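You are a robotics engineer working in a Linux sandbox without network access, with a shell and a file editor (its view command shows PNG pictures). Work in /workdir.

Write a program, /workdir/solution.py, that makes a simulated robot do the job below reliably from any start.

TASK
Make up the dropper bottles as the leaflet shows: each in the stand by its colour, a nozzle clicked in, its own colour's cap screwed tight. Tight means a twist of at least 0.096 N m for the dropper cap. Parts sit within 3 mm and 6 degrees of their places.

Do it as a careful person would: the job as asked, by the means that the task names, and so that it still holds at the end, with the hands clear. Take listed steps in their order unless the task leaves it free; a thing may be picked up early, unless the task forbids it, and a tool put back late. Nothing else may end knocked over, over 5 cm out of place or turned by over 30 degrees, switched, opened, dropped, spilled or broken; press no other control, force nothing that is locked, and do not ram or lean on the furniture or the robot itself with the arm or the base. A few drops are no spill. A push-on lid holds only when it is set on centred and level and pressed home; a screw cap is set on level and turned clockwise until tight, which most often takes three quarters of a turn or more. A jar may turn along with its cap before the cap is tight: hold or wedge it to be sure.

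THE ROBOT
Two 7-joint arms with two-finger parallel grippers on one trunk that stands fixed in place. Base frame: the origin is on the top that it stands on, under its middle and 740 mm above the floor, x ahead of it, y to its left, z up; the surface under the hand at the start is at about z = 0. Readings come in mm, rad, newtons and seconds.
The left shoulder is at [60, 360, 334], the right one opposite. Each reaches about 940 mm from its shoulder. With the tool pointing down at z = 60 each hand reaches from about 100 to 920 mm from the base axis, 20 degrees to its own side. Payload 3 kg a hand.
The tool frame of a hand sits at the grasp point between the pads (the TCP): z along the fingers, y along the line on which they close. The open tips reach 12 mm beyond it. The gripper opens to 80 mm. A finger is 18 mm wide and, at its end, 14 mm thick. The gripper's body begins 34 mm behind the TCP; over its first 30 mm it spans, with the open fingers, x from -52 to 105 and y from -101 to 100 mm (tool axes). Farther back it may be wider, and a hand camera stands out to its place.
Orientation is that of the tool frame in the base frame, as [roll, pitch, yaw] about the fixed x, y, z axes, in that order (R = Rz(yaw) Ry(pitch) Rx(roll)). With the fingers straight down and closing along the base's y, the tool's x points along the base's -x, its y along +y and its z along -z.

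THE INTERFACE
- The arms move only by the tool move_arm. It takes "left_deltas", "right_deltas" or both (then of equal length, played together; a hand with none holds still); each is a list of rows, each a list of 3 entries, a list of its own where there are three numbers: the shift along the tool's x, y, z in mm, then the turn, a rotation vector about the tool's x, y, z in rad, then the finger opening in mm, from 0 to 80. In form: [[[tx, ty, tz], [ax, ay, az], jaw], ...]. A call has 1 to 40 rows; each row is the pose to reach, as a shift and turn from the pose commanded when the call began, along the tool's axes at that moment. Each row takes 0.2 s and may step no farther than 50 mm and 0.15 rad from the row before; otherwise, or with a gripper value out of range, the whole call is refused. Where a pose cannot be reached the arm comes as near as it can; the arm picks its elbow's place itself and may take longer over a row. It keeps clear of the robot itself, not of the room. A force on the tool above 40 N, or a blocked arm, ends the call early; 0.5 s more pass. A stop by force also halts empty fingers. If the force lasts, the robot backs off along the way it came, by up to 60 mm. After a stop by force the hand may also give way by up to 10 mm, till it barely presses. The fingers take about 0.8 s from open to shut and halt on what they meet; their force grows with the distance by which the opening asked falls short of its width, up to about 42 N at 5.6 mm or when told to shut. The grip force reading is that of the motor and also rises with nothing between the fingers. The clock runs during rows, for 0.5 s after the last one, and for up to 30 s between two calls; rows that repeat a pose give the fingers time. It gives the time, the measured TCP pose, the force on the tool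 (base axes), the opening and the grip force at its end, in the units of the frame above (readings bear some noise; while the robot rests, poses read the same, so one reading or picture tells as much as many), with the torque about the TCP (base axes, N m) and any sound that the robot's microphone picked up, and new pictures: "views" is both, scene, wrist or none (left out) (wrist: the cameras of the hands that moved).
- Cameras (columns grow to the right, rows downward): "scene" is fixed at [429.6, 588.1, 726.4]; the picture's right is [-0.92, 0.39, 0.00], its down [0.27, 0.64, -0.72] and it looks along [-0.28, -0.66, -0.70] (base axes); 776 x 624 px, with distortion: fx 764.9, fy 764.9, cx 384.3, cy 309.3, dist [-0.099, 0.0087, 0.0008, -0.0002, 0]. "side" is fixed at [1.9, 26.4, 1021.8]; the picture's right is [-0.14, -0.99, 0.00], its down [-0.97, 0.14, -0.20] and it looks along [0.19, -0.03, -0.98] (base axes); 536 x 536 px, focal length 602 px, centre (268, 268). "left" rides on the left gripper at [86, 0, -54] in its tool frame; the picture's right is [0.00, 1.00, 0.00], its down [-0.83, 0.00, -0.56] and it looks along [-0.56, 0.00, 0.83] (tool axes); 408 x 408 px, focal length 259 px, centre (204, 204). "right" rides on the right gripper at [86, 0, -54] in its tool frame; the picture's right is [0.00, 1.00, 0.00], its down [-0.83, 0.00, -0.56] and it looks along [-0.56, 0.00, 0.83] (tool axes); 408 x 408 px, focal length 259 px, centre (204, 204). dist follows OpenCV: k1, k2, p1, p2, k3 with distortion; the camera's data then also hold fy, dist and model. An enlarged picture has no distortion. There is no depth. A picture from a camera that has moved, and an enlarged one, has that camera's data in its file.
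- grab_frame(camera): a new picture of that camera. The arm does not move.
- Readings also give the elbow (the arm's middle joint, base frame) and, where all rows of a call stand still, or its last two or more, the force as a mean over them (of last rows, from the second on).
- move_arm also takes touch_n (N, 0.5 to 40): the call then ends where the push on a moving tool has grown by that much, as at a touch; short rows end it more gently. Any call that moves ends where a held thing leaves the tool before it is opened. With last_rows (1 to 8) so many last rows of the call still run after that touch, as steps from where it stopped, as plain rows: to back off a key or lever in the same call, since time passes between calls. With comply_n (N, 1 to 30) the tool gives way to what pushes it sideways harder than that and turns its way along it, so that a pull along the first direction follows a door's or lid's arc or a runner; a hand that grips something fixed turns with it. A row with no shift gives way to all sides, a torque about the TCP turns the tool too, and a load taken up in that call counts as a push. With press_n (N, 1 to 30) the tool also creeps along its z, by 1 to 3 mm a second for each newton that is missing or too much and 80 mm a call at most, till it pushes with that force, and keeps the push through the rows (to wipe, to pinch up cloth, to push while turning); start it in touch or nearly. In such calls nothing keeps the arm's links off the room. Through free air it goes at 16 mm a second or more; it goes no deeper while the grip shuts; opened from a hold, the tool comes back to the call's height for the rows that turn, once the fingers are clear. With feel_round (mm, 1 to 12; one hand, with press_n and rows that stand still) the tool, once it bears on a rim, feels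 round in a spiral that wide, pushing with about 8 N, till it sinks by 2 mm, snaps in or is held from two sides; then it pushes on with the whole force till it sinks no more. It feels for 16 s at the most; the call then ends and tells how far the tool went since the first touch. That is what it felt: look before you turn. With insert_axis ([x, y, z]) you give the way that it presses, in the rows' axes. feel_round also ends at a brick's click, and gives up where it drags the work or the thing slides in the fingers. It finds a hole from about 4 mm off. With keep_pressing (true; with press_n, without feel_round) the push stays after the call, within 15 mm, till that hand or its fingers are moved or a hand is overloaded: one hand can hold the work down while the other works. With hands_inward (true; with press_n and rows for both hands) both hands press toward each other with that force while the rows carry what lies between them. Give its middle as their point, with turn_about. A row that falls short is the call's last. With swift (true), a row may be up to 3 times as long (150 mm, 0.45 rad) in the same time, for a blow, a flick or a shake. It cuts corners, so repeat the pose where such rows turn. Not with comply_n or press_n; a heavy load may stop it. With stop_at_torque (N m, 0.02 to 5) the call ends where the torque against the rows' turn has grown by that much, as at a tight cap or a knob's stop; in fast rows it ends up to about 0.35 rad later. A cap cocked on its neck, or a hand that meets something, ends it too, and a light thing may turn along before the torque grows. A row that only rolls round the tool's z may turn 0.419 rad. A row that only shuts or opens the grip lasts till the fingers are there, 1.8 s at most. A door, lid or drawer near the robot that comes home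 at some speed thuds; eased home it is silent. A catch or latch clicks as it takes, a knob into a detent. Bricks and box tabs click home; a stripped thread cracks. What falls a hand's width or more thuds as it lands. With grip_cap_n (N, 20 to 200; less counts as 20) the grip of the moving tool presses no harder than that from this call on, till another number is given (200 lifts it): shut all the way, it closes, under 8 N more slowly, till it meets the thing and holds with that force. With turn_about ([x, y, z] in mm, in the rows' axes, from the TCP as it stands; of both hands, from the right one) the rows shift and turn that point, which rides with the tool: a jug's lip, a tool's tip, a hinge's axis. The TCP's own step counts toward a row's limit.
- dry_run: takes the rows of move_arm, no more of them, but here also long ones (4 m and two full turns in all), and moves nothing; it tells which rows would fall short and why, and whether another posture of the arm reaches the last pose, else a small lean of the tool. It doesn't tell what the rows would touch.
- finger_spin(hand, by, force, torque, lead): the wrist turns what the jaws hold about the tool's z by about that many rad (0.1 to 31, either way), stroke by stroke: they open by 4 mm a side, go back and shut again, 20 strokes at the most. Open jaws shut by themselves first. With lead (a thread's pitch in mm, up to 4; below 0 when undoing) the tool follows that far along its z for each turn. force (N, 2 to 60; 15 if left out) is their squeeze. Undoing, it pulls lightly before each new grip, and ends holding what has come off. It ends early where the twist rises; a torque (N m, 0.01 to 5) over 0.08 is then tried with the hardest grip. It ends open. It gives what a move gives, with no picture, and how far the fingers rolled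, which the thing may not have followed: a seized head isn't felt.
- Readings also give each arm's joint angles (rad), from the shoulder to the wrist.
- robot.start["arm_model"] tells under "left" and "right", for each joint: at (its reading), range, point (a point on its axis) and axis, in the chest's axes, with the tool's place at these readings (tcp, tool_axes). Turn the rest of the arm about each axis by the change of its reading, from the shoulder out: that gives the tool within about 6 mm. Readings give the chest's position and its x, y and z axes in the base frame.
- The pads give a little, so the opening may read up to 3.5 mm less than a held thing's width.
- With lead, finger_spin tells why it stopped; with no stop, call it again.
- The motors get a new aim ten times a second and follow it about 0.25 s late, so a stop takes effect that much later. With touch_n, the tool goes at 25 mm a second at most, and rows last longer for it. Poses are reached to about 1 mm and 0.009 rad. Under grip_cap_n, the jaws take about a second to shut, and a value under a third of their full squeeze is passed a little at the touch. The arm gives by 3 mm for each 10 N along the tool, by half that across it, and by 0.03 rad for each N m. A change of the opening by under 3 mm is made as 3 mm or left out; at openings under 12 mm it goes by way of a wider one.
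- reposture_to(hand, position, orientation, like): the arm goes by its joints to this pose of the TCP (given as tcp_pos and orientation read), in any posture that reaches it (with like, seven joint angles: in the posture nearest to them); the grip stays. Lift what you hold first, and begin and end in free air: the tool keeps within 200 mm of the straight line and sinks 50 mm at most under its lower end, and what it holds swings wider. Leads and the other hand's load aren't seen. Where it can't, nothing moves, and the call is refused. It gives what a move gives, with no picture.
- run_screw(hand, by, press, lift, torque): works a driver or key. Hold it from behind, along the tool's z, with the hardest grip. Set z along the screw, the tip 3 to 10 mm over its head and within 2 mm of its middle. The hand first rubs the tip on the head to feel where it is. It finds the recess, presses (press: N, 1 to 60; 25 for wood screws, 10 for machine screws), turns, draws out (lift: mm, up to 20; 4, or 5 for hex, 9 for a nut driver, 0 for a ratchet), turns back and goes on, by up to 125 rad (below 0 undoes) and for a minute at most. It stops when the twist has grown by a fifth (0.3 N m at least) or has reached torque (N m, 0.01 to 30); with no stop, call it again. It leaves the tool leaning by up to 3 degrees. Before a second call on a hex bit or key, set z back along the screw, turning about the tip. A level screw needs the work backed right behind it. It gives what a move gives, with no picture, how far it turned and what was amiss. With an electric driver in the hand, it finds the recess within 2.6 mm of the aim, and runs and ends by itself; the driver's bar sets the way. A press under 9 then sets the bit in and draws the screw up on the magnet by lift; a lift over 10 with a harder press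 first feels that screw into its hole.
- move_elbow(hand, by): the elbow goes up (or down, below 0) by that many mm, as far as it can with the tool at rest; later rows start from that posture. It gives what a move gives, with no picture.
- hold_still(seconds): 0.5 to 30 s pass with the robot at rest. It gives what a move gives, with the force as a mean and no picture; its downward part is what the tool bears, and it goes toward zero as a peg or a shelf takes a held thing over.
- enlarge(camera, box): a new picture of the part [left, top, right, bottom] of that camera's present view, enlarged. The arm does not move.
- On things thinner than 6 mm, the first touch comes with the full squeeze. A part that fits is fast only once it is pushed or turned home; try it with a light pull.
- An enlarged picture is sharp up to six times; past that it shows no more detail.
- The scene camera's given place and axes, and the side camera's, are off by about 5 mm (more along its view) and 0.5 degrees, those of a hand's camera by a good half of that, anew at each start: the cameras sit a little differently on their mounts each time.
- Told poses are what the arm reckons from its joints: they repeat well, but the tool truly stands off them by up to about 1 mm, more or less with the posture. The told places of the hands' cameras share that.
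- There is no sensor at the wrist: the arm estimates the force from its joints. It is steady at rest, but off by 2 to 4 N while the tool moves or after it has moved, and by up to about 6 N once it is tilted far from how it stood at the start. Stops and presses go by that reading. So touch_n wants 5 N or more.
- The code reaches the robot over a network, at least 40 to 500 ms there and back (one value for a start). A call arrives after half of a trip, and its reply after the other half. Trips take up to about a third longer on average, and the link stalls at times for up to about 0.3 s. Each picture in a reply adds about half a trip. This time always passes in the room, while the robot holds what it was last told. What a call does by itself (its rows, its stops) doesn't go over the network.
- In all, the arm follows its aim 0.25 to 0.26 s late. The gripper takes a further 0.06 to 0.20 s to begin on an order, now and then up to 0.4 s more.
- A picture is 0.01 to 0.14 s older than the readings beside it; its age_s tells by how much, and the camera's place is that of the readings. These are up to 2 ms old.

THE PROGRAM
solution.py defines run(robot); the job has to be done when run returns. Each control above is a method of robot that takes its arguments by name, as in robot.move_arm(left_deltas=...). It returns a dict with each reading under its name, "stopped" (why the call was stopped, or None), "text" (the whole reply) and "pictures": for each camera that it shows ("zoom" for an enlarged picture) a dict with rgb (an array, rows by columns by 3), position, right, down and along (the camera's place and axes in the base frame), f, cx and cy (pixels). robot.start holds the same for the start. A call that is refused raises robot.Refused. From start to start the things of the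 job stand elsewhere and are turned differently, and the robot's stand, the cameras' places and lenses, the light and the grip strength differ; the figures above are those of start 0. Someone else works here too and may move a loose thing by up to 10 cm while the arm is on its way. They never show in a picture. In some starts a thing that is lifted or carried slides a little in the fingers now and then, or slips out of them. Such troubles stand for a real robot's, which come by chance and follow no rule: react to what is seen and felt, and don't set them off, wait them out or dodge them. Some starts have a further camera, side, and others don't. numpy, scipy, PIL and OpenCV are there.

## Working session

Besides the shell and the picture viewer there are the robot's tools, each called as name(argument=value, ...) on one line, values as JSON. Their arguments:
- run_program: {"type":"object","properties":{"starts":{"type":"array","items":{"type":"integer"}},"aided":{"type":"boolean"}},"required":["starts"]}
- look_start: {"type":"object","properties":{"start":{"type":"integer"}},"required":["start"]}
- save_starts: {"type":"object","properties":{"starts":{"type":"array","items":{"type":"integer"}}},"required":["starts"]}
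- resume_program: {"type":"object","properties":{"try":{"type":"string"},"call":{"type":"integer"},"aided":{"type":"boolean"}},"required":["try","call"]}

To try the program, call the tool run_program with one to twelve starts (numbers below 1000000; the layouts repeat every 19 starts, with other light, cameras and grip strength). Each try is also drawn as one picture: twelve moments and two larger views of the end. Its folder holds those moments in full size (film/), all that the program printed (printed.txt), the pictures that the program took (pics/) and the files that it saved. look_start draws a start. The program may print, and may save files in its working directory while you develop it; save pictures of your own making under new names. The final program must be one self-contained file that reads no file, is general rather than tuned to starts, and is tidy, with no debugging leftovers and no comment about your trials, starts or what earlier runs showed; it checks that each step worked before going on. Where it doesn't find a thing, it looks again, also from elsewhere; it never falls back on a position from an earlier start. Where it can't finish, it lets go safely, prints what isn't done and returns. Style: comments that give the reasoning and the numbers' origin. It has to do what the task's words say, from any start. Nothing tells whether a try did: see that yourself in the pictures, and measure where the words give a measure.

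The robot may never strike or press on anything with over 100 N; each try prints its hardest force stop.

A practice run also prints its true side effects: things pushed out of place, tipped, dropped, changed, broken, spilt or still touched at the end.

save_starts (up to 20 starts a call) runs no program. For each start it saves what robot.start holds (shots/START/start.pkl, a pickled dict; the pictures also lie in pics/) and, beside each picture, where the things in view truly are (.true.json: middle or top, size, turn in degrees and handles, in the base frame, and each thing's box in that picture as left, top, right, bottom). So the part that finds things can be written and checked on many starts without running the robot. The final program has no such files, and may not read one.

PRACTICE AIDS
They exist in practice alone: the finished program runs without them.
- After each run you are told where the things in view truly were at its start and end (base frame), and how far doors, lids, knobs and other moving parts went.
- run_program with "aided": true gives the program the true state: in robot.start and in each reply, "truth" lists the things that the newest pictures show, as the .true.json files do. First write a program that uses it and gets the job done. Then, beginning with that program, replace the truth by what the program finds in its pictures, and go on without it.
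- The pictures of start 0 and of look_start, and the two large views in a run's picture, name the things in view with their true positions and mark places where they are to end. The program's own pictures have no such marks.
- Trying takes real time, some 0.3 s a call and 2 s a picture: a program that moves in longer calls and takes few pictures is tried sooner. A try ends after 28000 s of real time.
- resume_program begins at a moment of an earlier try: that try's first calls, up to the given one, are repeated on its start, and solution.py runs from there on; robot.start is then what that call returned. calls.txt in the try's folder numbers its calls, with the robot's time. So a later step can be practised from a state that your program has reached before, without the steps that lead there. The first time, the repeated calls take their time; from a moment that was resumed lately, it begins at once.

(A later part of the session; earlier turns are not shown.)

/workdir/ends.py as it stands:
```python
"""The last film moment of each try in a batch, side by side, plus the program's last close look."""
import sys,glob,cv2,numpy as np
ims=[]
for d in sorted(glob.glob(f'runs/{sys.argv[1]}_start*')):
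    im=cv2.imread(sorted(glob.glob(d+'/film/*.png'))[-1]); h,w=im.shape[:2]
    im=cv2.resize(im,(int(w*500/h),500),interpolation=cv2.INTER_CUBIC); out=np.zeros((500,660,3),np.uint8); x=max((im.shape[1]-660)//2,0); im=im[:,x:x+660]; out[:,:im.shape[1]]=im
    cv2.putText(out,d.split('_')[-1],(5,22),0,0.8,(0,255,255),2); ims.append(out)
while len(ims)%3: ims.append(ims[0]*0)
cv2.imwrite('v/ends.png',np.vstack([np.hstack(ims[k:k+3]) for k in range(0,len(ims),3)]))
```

View /workdir/v/ends.png

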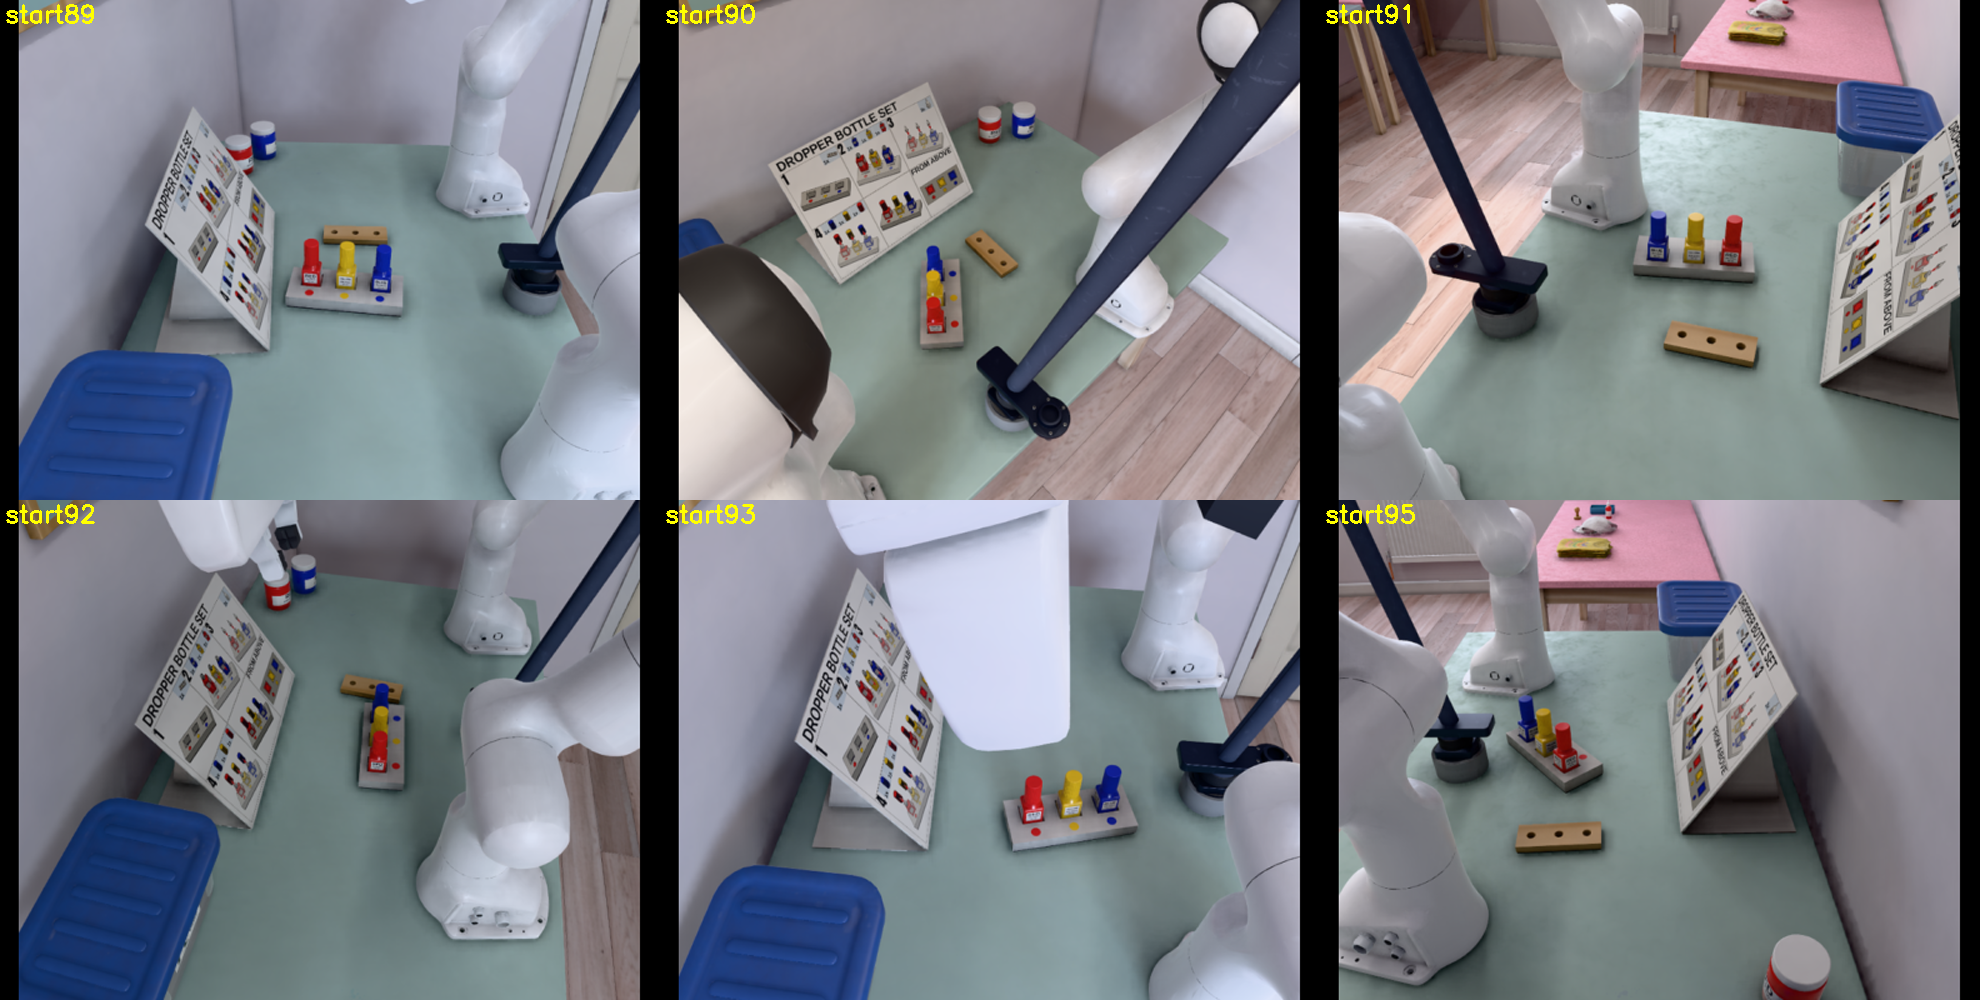

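run_program(starts=[96,97,98,99,100,101])

```text
start 96: the program ran to its end; ended at 1333 s after 998 calls; force stops 0; side effects: none; picture: runs/067_start96/film.png
truly, at the start (base frame, mm): bottle stand middle [350.0, 29.0, 13.0], turned 48.0 degrees; paint bottle middle [245.0, 188.0, 39.0], turned -118.0 degrees; paint bottle middle [421.0, 212.0, 39.0], turned 36.0 degrees; paint bottle middle [121.0, 53.0, 39.0], turned 84.0 degrees; dropper nozzle middle [203.0, -149.0, 6.0], turned -25.0 degrees; dropper cap middle [411.0, -350.0, 13.0], turned -57.0 degrees; dropper nozzle middle [296.0, -118.0, 6.0], turned -177.0 degrees; dropper cap middle [142.0, -183.0, 13.0], turned 129.0 degrees; dropper nozzle middle [413.0, -217.0, 6.0], turned 133.0 degrees; dropper cap middle [222.0, -266.0, 13.0], turned -81.0 degrees; box lid middle [595.0, 460.0, 147.0], turned -90.0 degrees; dropper leaflet middle [587.0, -85.0, 133.0], turned -85.0 degrees; storage box middle [595.0, 460.0, 76.0], turned -90.0 degrees; paint pot middle [630.0, -470.0, 44.0], turned -93.0 degrees; paint pot middle [580.0, -560.0, 44.0], turned -66.0 degrees; nozzle holder middle [330.0, -175.0, 8.0], turned -90.0 degrees
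truly, at the end (base frame, mm): bottle stand middle [351.0, 30.0, 13.0], turned 48.0 degrees; paint bottle middle [300.0, -11.0, 43.0], turned 136.0 degrees; paint bottle middle [343.0, 36.0, 43.0], turned 48.0 degrees; paint bottle middle [385.0, 84.0, 43.0], turned 138.0 degrees; dropper nozzle middle [300.0, -11.0, 92.0], turned 167.0 degrees; dropper cap middle [300.0, -11.0, 90.0], turned -150.0 degrees; dropper nozzle middle [343.0, 36.0, 92.0], turned -177.0 degrees; dropper cap middle [343.0, 36.0, 90.0], turned 51.0 degrees; dropper nozzle middle [385.0, 84.0, 92.0], turned -57.0 degrees; dropper cap middle [385.0, 84.0, 90.0], turned 38.0 degrees
All three bottles are made up.

start 97: the program ran to its end; ended at 1711 s after 1209 calls; force stops 0; side effects: none; picture: runs/067_start97/film.png
truly, at the start (base frame, mm): bottle stand middle [368.0, 42.0, 13.0], turned -118.0 degrees; paint bottle middle [329.0, 236.0, 39.0], turned -64.0 degrees; paint bottle middle [436.0, 192.0, 39.0], turned 87.0 degrees; paint bottle middle [234.0, 31.0, 39.0], turned 86.0 degrees; dropper nozzle middle [148.0, -57.0, 6.0], turned -152.0 degrees; dropper cap middle [386.0, -292.0, 13.0], turned 40.0 degrees; dropper nozzle middle [343.0, -211.0, 6.0], turned -112.0 degrees; dropper cap middle [274.0, -299.0, 13.0], turned 141.0 degrees; dropper nozzle middle [431.0, -164.0, 6.0], turned -180.0 degrees; dropper cap middle [215.0, -213.0, 13.0], turned -67.0 degrees; dropper leaflet middle [599.0, 19.0, 133.0], turned -86.0 degrees; paint pot middle [630.0, -470.0, 44.0], turned -93.0 degrees; paint pot middle [580.0, -560.0, 44.0], turned -66.0 degrees; nozzle holder middle [330.0, -175.0, 8.0], turned -90.0 degrees; box lid middle [595.0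, 460.0, 147.0], turned -90.0 degrees; storage box middle [595.0, 460.0, 76.0], turned -90.0 degrees
truly, at the end (base frame, mm): bottle stand middle [369.0, 44.0, 13.0], turned -118.0 degrees; paint bottle middle [408.0, 96.0, 43.0], turned -120.0 degrees; paint bottle middle [378.0, 39.0, 43.0], turned 150.0 degrees; paint bottle middle [348.0, -17.0, 43.0], turned 62.0 degrees; dropper nozzle middle [408.0, 96.0, 92.0], turned 53.0 degrees; dropper cap middle [408.0, 96.0, 90.0], turned 45.0 degrees; dropper nozzle middle [348.0, -17.0, 92.0], turned -159.0 degrees; dropper cap middle [378.0, 39.0, 90.0], turned 60.0 degrees; dropper nozzle middle [378.0, 39.0, 92.0], turned -90.0 degrees; dropper cap middle [348.0, -17.0, 90.0], turned 63.0 degrees
the nozzle slipped out of the left hand; looking again
the nozzle has slid in the left hand; planning anew
All three bottles are made up.

start 98: the program ran to its end; ended at 1859 s after 1381 calls; force stops 0; side effects: none; picture: runs/067_start98/film.png
truly, at the start (base frame, mm): bottle stand middle [311.0, 5.0, 13.0], turned -90.0 degrees; paint bottle middle [96.0, 80.0, 39.0], turned -172.0 degrees; paint bottle middle [276.0, 207.0, 39.0], turned 44.0 degrees; paint bottle middle [205.0, 67.0, 39.0], turned 20.0 degrees; dropper nozzle middle [210.0, -149.0, 6.0], turned 144.0 degrees; dropper cap middle [401.0, -243.0, 13.0], turned 9.0 degrees; dropper nozzle middle [285.0, -220.0, 6.0], turned 165.0 degrees; dropper cap middle [190.0, -295.0, 13.0], turned -9.0 degrees; dropper nozzle middle [414.0, 11.0, 6.0], turned 45.0 degrees; dropper cap middle [271.0, -319.0, 13.0], turned 173.0 degrees; box lid middle [595.0, 460.0, 147.0], turned -90.0 degrees; dropper leaflet middle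 [549.0, -19.0, 133.0], turned -89.0 degrees; storage box middle [595.0, 460.0, 76.0], turned -90.0 degrees; nozzle holder middle [330.0, -175.0, 8.0], turned -90.0 degrees; paint pot middle [630.0, -470.0, 44.0], turned -93.0 degrees; paint pot middle [580.0, -560.0, 44.0], turned -66.0 degrees
truly, at the end (base frame, mm): bottle stand middle [312.0, 6.0, 13.0], turned -90.0 degrees; paint bottle middle [323.0, 70.0, 43.0], turned 90.0 degrees; paint bottle middle [322.0, 6.0, 43.0], turned 88.0 degrees; paint bottle middle [322.0, -58.0, 43.0], turned 88.0 degrees; dropper nozzle middle [323.0, 70.0, 92.0], turned -152.0 degrees; dropper cap middle [323.0, 70.0, 90.0], turned 47.0 degrees; dropper nozzle middle [322.0, -58.0, 92.0], turned 177.0 degrees; dropper cap middle [322.0, 6.0, 90.0], turned 57.0 degrees; dropper nozzle middle [322.0, 6.0, 92.0], turned 174.0 degrees; dropper cap middle [322.0, -58.0, 90.0], turned 43.0 degrees
the blue cap is no longer where it was; looking again
the nozzle slipped out of the right hand; looking again
the nozzle slipped out of the right hand; looking again
the red bottle slipped out of the right hand; looking again
All three bottles are made up.

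start 99: the program ran to its end; ended at 1550 s after 1082 calls; force stops 0; side effects: none; picture: runs/067_start99/film.png
truly, at the start (base frame, mm): bottle stand middle [305.0, 58.0, 13.0], turned -19.0 degrees; paint bottle middle [145.0, 209.0, 39.0], turned -179.0 degrees; paint bottle middle [375.0, 171.0, 39.0], turned 7.0 degrees; paint bottle middle [245.0, 205.0, 39.0], turned -113.0 degrees; dropper nozzle middle [199.0, -96.0, 13.0], turned -147.0 degrees; dropper cap middle [386.0, -271.0, 13.0], turned -54.0 degrees; dropper nozzle middle [244.0, -180.0, 6.0], turned -2.0 degrees; dropper cap middle [85.0, -122.0, 13.0], turned 138.0 degrees; dropper nozzle middle [410.0, -192.0, 6.0], turned -61.0 degrees; dropper cap middle [301.0, -230.0, 13.0], turned -138.0 degrees; dropper leaflet middle [536.0, 71.0, 133.0], turned -90.0 degrees; paint pot middle [580.0, -420.0, 44.0], turned -93.0 degrees; paint pot middle [530.0, -510.0, 44.0], turned -66.0 degrees; box lid middle [545.0, 510.0, 147.0], turned -90.0 degrees; storage box middle [545.0, 510.0, 76.0], turned -90.0 degrees
truly, at the end (base frame, mm): bottle stand middle [306.0, 58.0, 13.0], turned -19.0 degrees; paint bottle middle [248.0, 88.0, 43.0], turned 160.0 degrees; paint bottle middle [309.0, 67.0, 43.0], turned -20.0 degrees; paint bottle middle [370.0, 46.0, 43.0], turned -109.0 degrees; dropper nozzle middle [309.0, 67.0, 92.0], turned -141.0 degrees; dropper cap middle [248.0, 88.0, 90.0], turned 114.0 degrees; dropper nozzle middle [248.0, 88.0, 92.0], turned -172.0 degrees; dropper cap middle [309.0, 67.0, 90.0], turned -125.0 degrees; dropper nozzle middle [370.0, 46.0, 92.0], turned -156.0 degrees; dropper cap middle [370.0, 46.0, 90.0], turned -139.0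 degrees
the red cap has slid in the right hand; planning anew
the blue cap has slid in the right hand; planning anew
All three bottles are made up.

start 100: the program ran to its end; ended at 1194 s after 954 calls; force stops 0; side effects: none; picture: runs/067_start100/film.png
truly, at the start (base frame, mm): bottle stand middle [312.0, 102.0, 13.0], turned -110.0 degrees; paint bottle middle [188.0, 270.0, 39.0], turned 148.0 degrees; paint bottle middle [249.0, 344.0, 39.0], turned -15.0 degrees; paint bottle middle [328.0, 301.0, 39.0], turned 72.0 degrees; dropper nozzle middle [208.0, 63.0, 6.0], turned 69.0 degrees; dropper cap middle [487.0, -127.0, 13.0], turned -151.0 degrees; dropper nozzle middle [387.0, -156.0, 6.0], turned 128.0 degrees; dropper cap middle [219.0, -246.0, 13.0], turned -20.0 degrees; dropper nozzle middle [427.0, -47.0, 6.0], turned 16.0 degrees; dropper cap middle [198.0, -162.0, 13.0], turned -42.0 degrees; nozzle holder middle [337.0, -97.0, 8.0], turned -94.0 degrees; dropper leaflet middle [561.0, 140.0, 133.0], turned -93.0 degrees; box lid middle [595.0, 560.0, 147.0], turned -90.0 degrees; paint pot middle [630.0, -370.0, 44.0], turned -93.0 degrees; storage box middle [595.0, 560.0, 76.0], turned -90.0 degrees; paint pot middle [580.0, -460.0, 44.0], turned -66.0 degrees
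truly, at the end (base frame, mm): bottle stand middle [313.0, 103.0, 13.0], turned -110.0 degrees; paint bottle middle [345.0, 159.0, 43.0], turned -111.0 degrees; paint bottle middle [322.0, 99.0, 43.0], turned -111.0 degrees; paint bottle middle [300.0, 39.0, 43.0], turned -20.0 degrees; dropper nozzle middle [300.0, 39.0, 92.0], turned 159.0 degrees; dropper cap middle [345.0, 159.0, 90.0], turned 77.0 degrees; dropper nozzle middle [344.0, 159.0, 92.0], turned 112.0 degrees; dropper cap middle [322.0, 99.0, 90.0], turned 55.0 degrees; dropper nozzle middle [322.0, 99.0, 92.0], turned -170.0 degrees; dropper cap middle [300.0, 39.0, 90.0], turned 53.0 degrees
All three bottles are made up.

start 101: the program ran to its end; ended at 1424 s after 983 calls; force stops 0; side effects: none; picture: runs/067_start101/film.png
truly, at the start (base frame, mm): bottle stand middle [257.0, 11.0, 13.0], turned -154.0 degrees; paint bottle middle [90.0, 156.0, 39.0], turned -97.0 degrees; paint bottle middle [446.0, 189.0, 39.0], turned -82.0 degrees; paint bottle middle [287.0, 207.0, 39.0], turned 149.0 degrees; dropper nozzle middle [417.0, 10.0, 6.0], turned 158.0 degrees; dropper cap middle [488.0, -328.0, 13.0], turned 4.0 degrees; dropper nozzle middle [456.0, -127.0, 6.0], turned -50.0 degrees; dropper cap middle [206.0, -234.0, 13.0], turned 48.0 degrees; dropper nozzle middle [476.0, -268.0, 6.0], turned -62.0 degrees; dropper cap middle [378.0, -305.0, 13.0], turned -96.0 degrees; dropper leaflet middle [609.0, 6.0, 133.0], turned -88.0 degrees; box lid middle [595.0, 460.0, 147.0], turned -90.0 degrees; storage box middle [595.0, 460.0, 76.0], turned -90.0 degrees; nozzle holder middle [330.0, -175.0, 8.0], turned -90.0 degrees; paint pot middle [630.0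, -470.0, 44.0], turned -93.0 degrees; paint pot middle [580.0, -560.0, 44.0], turned -66.0 degrees
truly, at the end (base frame, mm): bottle stand middle [258.0, 11.0, 13.0], turned -154.0 degrees; paint bottle middle [320.0, 30.0, 43.0], turned -154.0 degrees; paint bottle middle [263.0, 2.0, 43.0], turned -64.0 degrees; paint bottle middle [205.0, -26.0, 43.0], turned -155.0 degrees; dropper nozzle middle [205.0, -26.0, 92.0], turned 129.0 degrees; dropper cap middle [320.0, 30.0, 90.0], turned -123.0 degrees; dropper nozzle middle [320.0, 30.0, 92.0], turned -155.0 degrees; dropper cap middle [263.0, 2.0, 90.0], turned 55.0 degrees; dropper nozzle middle [262.0, 2.0, 92.0], turned 174.0 degrees; dropper cap middle [205.0, -26.0, 90.0], turned -156.0 degrees
All three bottles are made up.
```

```bash
cd /workdir; python ends.py 067
```

```text
(no output)
```

View /workdir/v/ends.png

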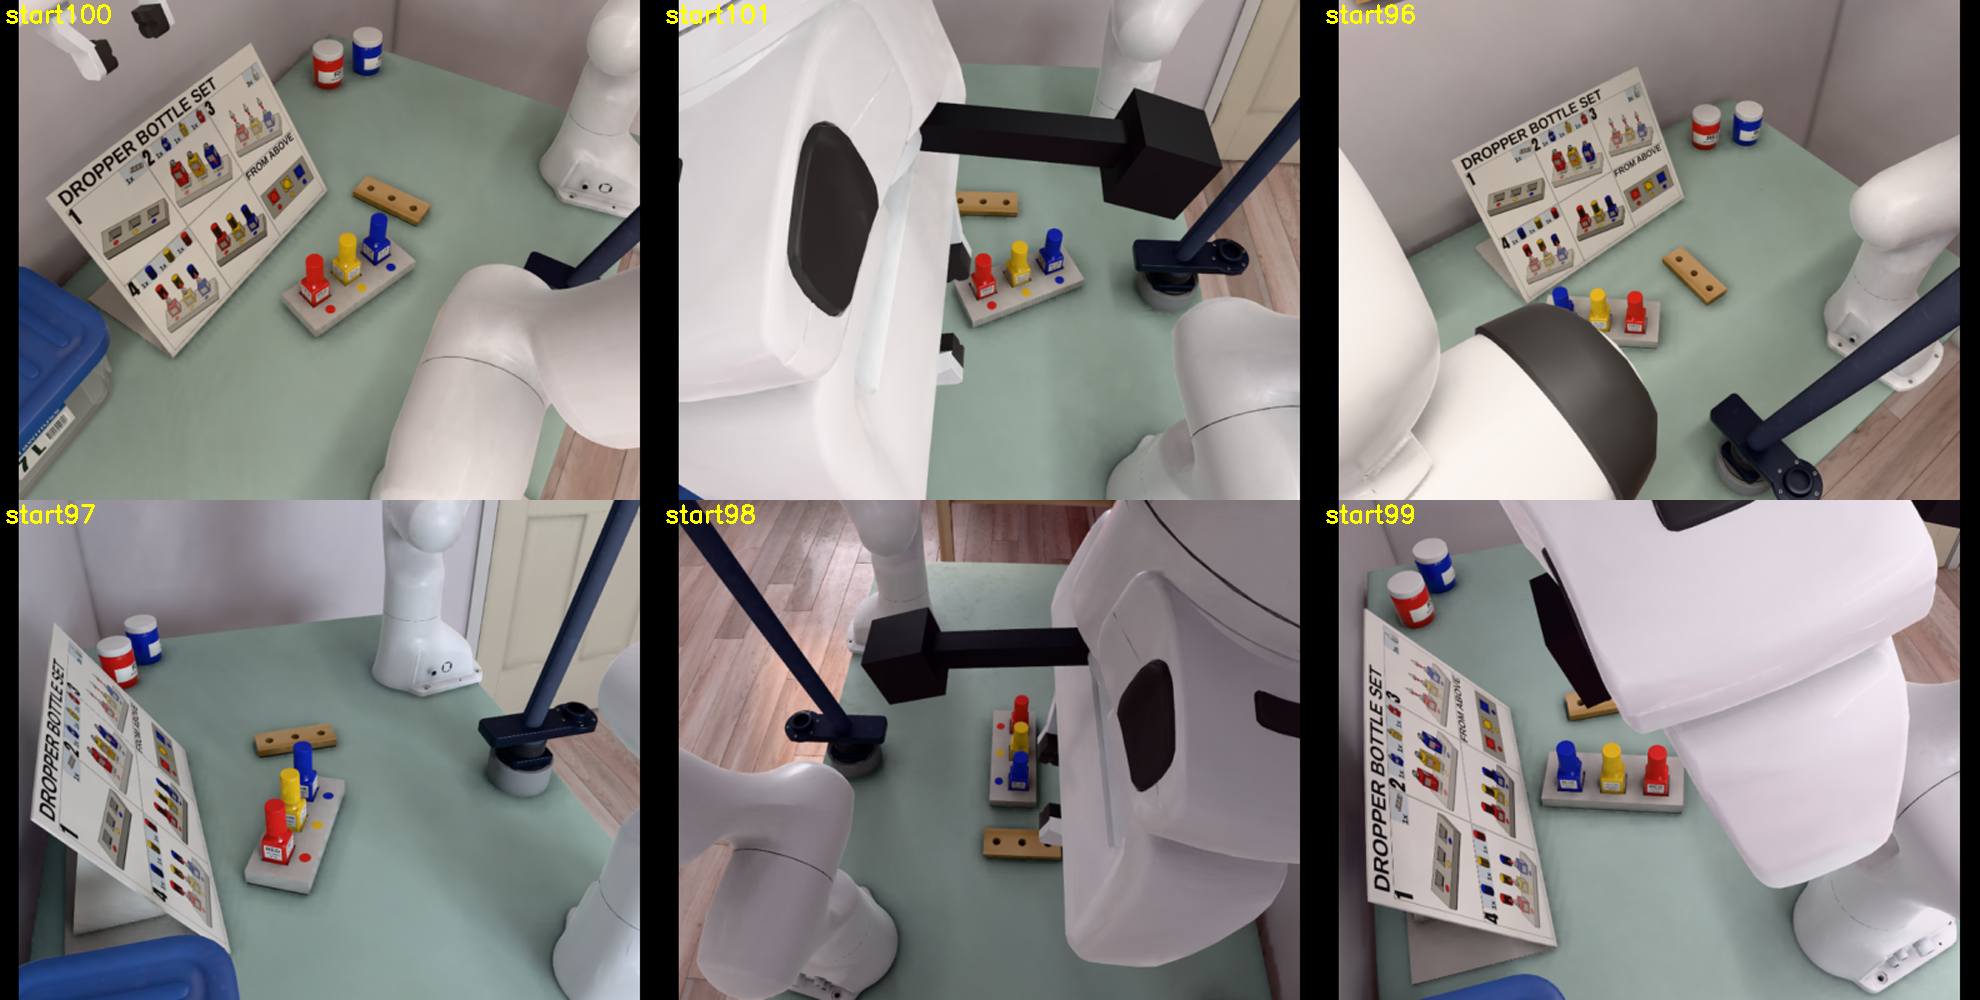

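run_program(starts=[102,103,104,105,106,107,113])

```text
start 102: the program ran to its end; ended at 1233 s after 1008 calls; force stops 0; side effects: none; picture: runs/068_start102/film.png
truly, at the start (base frame, mm): bottle stand middle [291.0, 14.0, 13.0], turned 177.0 degrees; paint bottle middle [403.0, 207.0, 39.0], turned -21.0 degrees; paint bottle middle [341.0, 150.0, 39.0], turned -157.0 degrees; paint bottle middle [232.0, 210.0, 39.0], turned -87.0 degrees; dropper nozzle middle [123.0, -116.0, 6.0], turned 164.0 degrees; dropper cap middle [373.0, -278.0, 13.0], turned 129.0 degrees; dropper nozzle middle [250.0, -136.0, 6.0], turned -109.0 degrees; dropper cap middle [233.0, -269.0, 13.0], turned -67.0 degrees; dropper nozzle middle [438.0, -191.0, 26.0], turned -83.0 degrees; dropper cap middle [247.0, -203.0, 13.0], turned 78.0 degrees; dropper leaflet middle [566.0, 70.0, 133.0], turned -87.0 degrees; nozzle holder middle [393.0, -196.0, 8.0], turned -83.0 degrees; box lid middle [595.0, 460.0, 147.0], turned -90.0 degrees; paint pot middle [630.0, -470.0, 44.0], turned -93.0 degrees; storage box middle [595.0, 460.0, 76.0], turned -90.0 degrees; paint pot middle [580.0, -560.0, 44.0], turned -66.0 degrees
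truly, at the end (base frame, mm): bottle stand middle [291.0, 16.0, 13.0], turned 177.0 degrees; paint bottle middle [355.0, 2.0, 43.0], turned -3.0 degrees; paint bottle middle [291.0, 6.0, 43.0], turned 176.0 degrees; paint bottle middle [227.0, 9.0, 43.0], turned -94.0 degrees; dropper nozzle middle [291.0, 6.0, 92.0], turned 178.0 degrees; dropper cap middle [355.0, 2.0, 90.0], turned -22.0 degrees; dropper nozzle middle [355.0, 3.0, 92.0], turned 177.0 degrees; dropper cap middle [291.0, 6.0, 90.0], turned 56.0 degrees; dropper nozzle middle [227.0, 9.0, 92.0], turned -41.0 degrees; dropper cap middle [227.0, 9.0, 90.0], turned 82.0 degrees
the red cap is no longer where it was; looking again
All three bottles are made up.

start 103: the program ran to its end; ended at 1750 s after 1112 calls; force stops 0; side effects: none; picture: runs/068_start103/film.png
truly, at the start (base frame, mm): bottle stand middle [308.0, 86.0, 13.0], turned -114.0 degrees; paint bottle middle [171.0, 193.0, 39.0], turned -74.0 degrees; paint bottle middle [406.0, 269.0, 39.0], turned 73.0 degrees; paint bottle middle [272.0, 264.0, 39.0], turned -114.0 degrees; dropper nozzle middle [285.0, -229.0, 6.0], turned -44.0 degrees; dropper cap middle [547.0, -246.0, 13.0], turned 102.0 degrees; dropper nozzle middle [281.0, -77.0, 26.0], turned -86.0 degrees; dropper cap middle [180.0, -154.0, 13.0], turned -73.0 degrees; dropper nozzle middle [355.0, -53.0, 6.0], turned 23.0 degrees; dropper cap middle [391.0, -203.0, 13.0], turned -80.0 degrees; dropper leaflet middle [592.0, 146.0, 133.0], turned -85.0 degrees; paint pot middle [630.0, -370.0, 44.0], turned -93.0 degrees; box lid middle [595.0, 560.0, 147.0], turned -90.0 degrees; nozzle holder middle [281.0, -77.0, 8.0], turned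 -86.0 degrees; paint pot middle [580.0, -460.0, 44.0], turned -66.0 degrees; storage box middle [595.0, 560.0, 76.0], turned -90.0 degrees
truly, at the end (base frame, mm): bottle stand middle [309.0, 88.0, 13.0], turned -114.0 degrees; paint bottle middle [345.0, 142.0, 43.0], turned 66.0 degrees; paint bottle middle [319.0, 84.0, 43.0], turned 64.0 degrees; paint bottle middle [292.0, 25.0, 43.0], turned -114.0 degrees; dropper nozzle middle [345.0, 142.0, 92.0], turned -147.0 degrees; dropper cap middle [345.0, 142.0, 90.0], turned 26.0 degrees; dropper nozzle middle [292.0, 25.0, 92.0], turned -84.0 degrees; dropper cap middle [319.0, 84.0, 90.0], turned 65.0 degrees; dropper nozzle middle [319.0, 84.0, 92.0], turned -116.0 degrees; dropper cap middle [292.0, 25.0, 90.0], turned 58.0 degrees
the blue bottle has slid in the right hand; planning anew
the right arm was stopped: stopped in row 3 (right hand): the force on the tool changed by as much as was asked; the commanded pose now lies on the row's line, as far along as the tool got; looking again
All three bottles are made up.

start 104: the program ran to its end; ended at 1753 s after 1358 calls; force stops 0; side effects: none; picture: runs/068_start104/film.png
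truly, at the start (base frame, mm): bottle stand middle [325.0, 23.0, 13.0], turned -88.0 degrees; paint bottle middle [216.0, 211.0, 39.0], turned 15.0 degrees; paint bottle middle [436.0, 146.0, 39.0], turned -48.0 degrees; paint bottle middle [202.0, 101.0, 39.0], turned 1.0 degrees; dropper nozzle middle [188.0, -148.0, 6.0], turned -147.0 degrees; dropper cap middle [442.0, -261.0, 13.0], turned 107.0 degrees; dropper nozzle middle [344.0, -138.0, 6.0], turned 80.0 degrees; dropper cap middle [226.0, -270.0, 13.0], turned 174.0 degrees; dropper nozzle middle [423.0, -107.0, 6.0], turned -78.0 degrees; dropper cap middle [449.0, -333.0, 13.0], turned 112.0 degrees; dropper leaflet middle [589.0, 43.0, 133.0], turned -89.0 degrees; paint pot middle [630.0, -470.0, 44.0], turned -93.0 degrees; paint pot middle [580.0, -560.0, 44.0], turned -66.0 degrees; box lid middle [595.0, 460.0, 147.0], turned -90.0 degrees; nozzle holder middle [340.0, -181.0, 8.0], turned -90.0 degrees; storage box middle [595.0, 460.0, 76.0], turned -90.0 degrees
truly, at the end (base frame, mm): bottle stand middle [326.0, 24.0, 13.0], turned -88.0 degrees; paint bottle middle [334.0, 88.0, 43.0], turned 2.0 degrees; paint bottle middle [336.0, 24.0, 43.0], turned 90.0 degrees; paint bottle middle [338.0, -39.0, 43.0], turned 2.0 degrees; dropper nozzle middle [334.0, 89.0, 92.0], turned -178.0 degrees; dropper cap middle [334.0, 88.0, 90.0], turned 53.0 degrees; dropper nozzle middle [338.0, -39.0, 92.0], turned -123.0 degrees; dropper cap middle [336.0, 24.0, 90.0], turned 75.0 degrees; dropper nozzle middle [336.0, 24.0, 92.0], turned 151.0 degrees; dropper cap middle [338.0, -39.0, 90.0], turned 61.0 degrees
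the yellow bottle slipped out of the right hand; looking again
the right hand did not get hold of the nozzle; looking again
the yellow cap does not stand free between the fingers; looking again
the right arm fell short by 9 mm and 0.17 rad; looking again
All three bottles are made up.

start 105: the program ran to its end; ended at 1331 s after 1080 calls; force stops 0; side effects: none; picture: runs/068_start105/film.png
truly, at the start (base frame, mm): bottle stand middle [356.0, 26.0, 13.0], turned -106.0 degrees; paint bottle middle [271.0, 301.0, 39.0], turned 19.0 degrees; paint bottle middle [270.0, 212.0, 39.0], turned -111.0 degrees; paint bottle middle [213.0, 81.0, 39.0], turned 143.0 degrees; dropper nozzle middle [124.0, -143.0, 6.0], turned -149.0 degrees; dropper cap middle [245.0, -280.0, 13.0], turned -18.0 degrees; dropper nozzle middle [372.0, -265.0, 6.0], turned -121.0 degrees; dropper cap middle [373.0, -328.0, 13.0], turned -51.0 degrees; dropper nozzle middle [437.0, -164.0, 6.0], turned 49.0 degrees; dropper cap middle [206.0, -139.0, 13.0], turned -156.0 degrees; paint pot middle [630.0, -470.0, 44.0], turned -93.0 degrees; dropper leaflet middle [608.0, -112.0, 133.0], turned -91.0 degrees; paint pot middle [580.0, -560.0, 44.0], turned -66.0 degrees; box lid middle [595.0, 460.0, 147.0], turned -90.0 degrees; nozzle holder middle [330.0, -175.0, 8.0], turned -90.0 degrees
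truly, at the end (base frame, mm): bottle stand middle [357.0, 28.0, 13.0], turned -106.0 degrees; paint bottle middle [385.0, 86.0, 43.0], turned -16.0 degrees; paint bottle middle [366.0, 25.0, 43.0], turned 164.0 degrees; paint bottle middle [349.0, -37.0, 43.0], turned 72.0 degrees; dropper nozzle middle [366.0, 25.0, 92.0], turned -179.0 degrees; dropper cap middle [385.0, 86.0, 90.0], turned 102.0 degrees; dropper nozzle middle [385.0, 86.0, 92.0], turned 180.0 degrees; dropper cap middle [366.0, 25.0, 90.0], turned 66.0 degrees; dropper nozzle middle [349.0, -37.0, 92.0], turned 162.0 degrees; dropper cap middle [349.0, -37.0, 90.0], turned 42.0 degrees
the right arm was stopped: stopped in row 2 (right hand): the force on the tool changed by as much as was asked; the commanded pose now lies on the row's line, as far along as the tool got; looking again
All three bottles are made up.

start 106: the program ran to its end; ended at 1523 s after 1080 calls; force stops 0; side effects: none; picture: runs/068_start106/film.png
truly, at the start (base frame, mm): bottle stand middle [257.0, -13.0, 13.0], turned 15.0 degrees; paint bottle middle [185.0, 174.0, 39.0], turned 67.0 degrees; paint bottle middle [416.0, 87.0, 39.0], turned 156.0 degrees; paint bottle middle [255.0, 145.0, 39.0], turned -48.0 degrees; dropper nozzle middle [227.0, -269.0, 6.0], turned 69.0 degrees; dropper cap middle [528.0, -290.0, 13.0], turned 120.0 degrees; dropper nozzle middle [391.0, -309.0, 6.0], turned -124.0 degrees; dropper cap middle [174.0, -201.0, 13.0], turned -47.0 degrees; dropper nozzle middle [421.0, -79.0, 6.0], turned 81.0 degrees; dropper cap middle [398.0, -357.0, 13.0], turned -22.0 degrees; dropper leaflet middle [604.0, -15.0, 133.0], turned -93.0 degrees; paint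 pot middle [630.0, -520.0, 44.0], turned -93.0 degrees; paint pot middle [580.0, -610.0, 44.0], turned -66.0 degrees; box lid middle [595.0, 410.0, 147.0], turned -90.0 degrees; storage box middle [595.0, 410.0, 76.0], turned -90.0 degrees; nozzle holder middle [330.0, -225.0, 8.0], turned -90.0 degrees
truly, at the end (base frame, mm): bottle stand middle [258.0, -13.0, 13.0], turned 15.0 degrees; paint bottle middle [193.0, -21.0, 43.0], turned 105.0 degrees; paint bottle middle [256.0, -4.0, 43.0], turned 105.0 degrees; paint bottle middle [317.0, 13.0, 43.0], turned 14.0 degrees; dropper nozzle middle [317.0, 13.0, 92.0], turned -151.0 degrees; dropper cap middle [193.0, -21.0, 90.0], turned -154.0 degrees; dropper nozzle middle [256.0, -4.0, 92.0], turned 179.0 degrees; dropper cap middle [256.0, -4.0, 90.0], turned 25.0 degrees; dropper nozzle middle [193.0, -21.0, 92.0], turned 135.0 degrees; dropper cap middle [317.0, 13.0, 90.0], turned -151.0 degrees
the yellow cap is no longer where it was; looking again
All three bottles are made up.

start 107: the program ran to its end; ended at 1836 s after 1360 calls; force stops 0; side effects: none; picture: runs/068_start107/film.png
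truly, at the start (base frame, mm): bottle stand middle [257.0, 141.0, 13.0], turned -175.0 degrees; paint bottle middle [359.0, 272.0, 39.0], turned 120.0 degrees; paint bottle middle [411.0, 148.0, 39.0], turned -79.0 degrees; paint bottle middle [267.0, 267.0, 39.0], turned -159.0 degrees; dropper nozzle middle [106.0, 35.0, 6.0], turned -163.0 degrees; dropper cap middle [415.0, -178.0, 13.0], turned 22.0 degrees; dropper nozzle middle [302.0, 30.0, 26.0], turned -88.0 degrees; dropper cap middle [201.0, -87.0, 13.0], turned -15.0 degrees; dropper nozzle middle [469.0, -21.0, 6.0], turned -3.0 degrees; dropper cap middle [320.0, -99.0, 13.0], turned -96.0 degrees; dropper leaflet middle [610.0, 79.0, 133.0], turned -90.0 degrees; box lid middle [595.0, 560.0, 147.0], turned -90.0 degrees; storage box middle [595.0, 560.0, 76.0], turned -90.0 degrees; paint pot middle [630.0, -370.0, 44.0], turned -93.0 degrees; nozzle holder middle [302.0, 30.0, 8.0], turned -88.0 degrees
truly, at the end (base frame, mm): bottle stand middle [257.0, 143.0, 13.0], turned -175.0 degrees; paint bottle middle [322.0, 139.0, 43.0], turned -87.0 degrees; paint bottle middle [258.0, 133.0, 43.0], turned 5.0 degrees; paint bottle middle [194.0, 129.0, 43.0], turned -177.0 degrees; dropper nozzle middle [194.0, 129.0, 92.0], turned 93.0 degrees; dropper cap middle [322.0, 139.0, 90.0], turned -51.0 degrees; dropper nozzle middle [258.0, 133.0, 92.0], turned -85.0 degrees; dropper cap middle [258.0, 133.0, 90.0], turned 152.0 degrees; dropper nozzle middle [322.0, 139.0, 92.0], turned -177.0 degrees; dropper cap middle [194.0, 129.0, 90.0], turned 81.0 degrees
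the red bottle slipped out of the right hand; looking again
the red cap has slid in the right hand; planning anew
the yellow cap has slid in the right hand; planning anew
the yellow cap is no longer where it was; looking again
All three bottles are made up.

start 113: the program ran to its end; ended at 1252 s after 972 calls; force stops 0; side effects: none; picture: runs/068_start113/film.png
truly, at the start (base frame, mm): bottle stand middle [265.0, -68.0, 13.0], turned -6.0 degrees; paint bottle middle [247.0, 227.0, 39.0], turned 86.0 degrees; paint bottle middle [364.0, 83.0, 39.0], turned 97.0 degrees; paint bottle middle [301.0, 47.0, 39.0], turned 131.0 degrees; dropper nozzle middle [263.0, -170.0, 6.0], turned -78.0 degrees; dropper cap middle [430.0, -331.0, 13.0], turned -121.0 degrees; dropper nozzle middle [342.0, -179.0, 6.0], turned 1.0 degrees; dropper cap middle [180.0, -171.0, 13.0], turned -164.0 degrees; dropper nozzle middle [404.0, -34.0, 6.0], turned 146.0 degrees; dropper cap middle [353.0, -327.0, 13.0], turned -44.0 degrees; dropper leaflet middle [606.0, -122.0, 133.0], turned -87.0 degrees; nozzle holder middle [330.0, -225.0, 8.0], turned -90.0 degrees; paint pot middle [630.0, -520.0, 44.0], turned -93.0 degrees; paint pot middle [580.0, -610.0, 44.0], turned -66.0 degrees; box lid middle [595.0, 410.0, 147.0], turned -90.0 degrees; storage box middle [595.0, 410.0, 76.0], turned -90.0 degrees
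truly, at the end (base frame, mm): bottle stand middle [266.0, -68.0, 13.0], turned -6.0 degrees; paint bottle middle [203.0, -51.0, 43.0], turned -7.0 degrees; paint bottle middle [267.0, -58.0, 43.0], turned 83.0 degrees; paint bottle middle [331.0, -65.0, 43.0], turned 83.0 degrees; dropper nozzle middle [267.0, -58.0, 92.0], turned 173.0 degrees; dropper cap middle [203.0, -51.0, 90.0], turned -157.0 degrees; dropper nozzle middle [203.0, -51.0, 92.0], turned 173.0 degrees; dropper cap middle [267.0, -58.0, 90.0], turned 68.0 degrees; dropper nozzle middle [331.0, -65.0, 92.0], turned -159.0 degrees; dropper cap middle [331.0, -65.0, 90.0], turned 55.0 degrees
All three bottles are made up.
```

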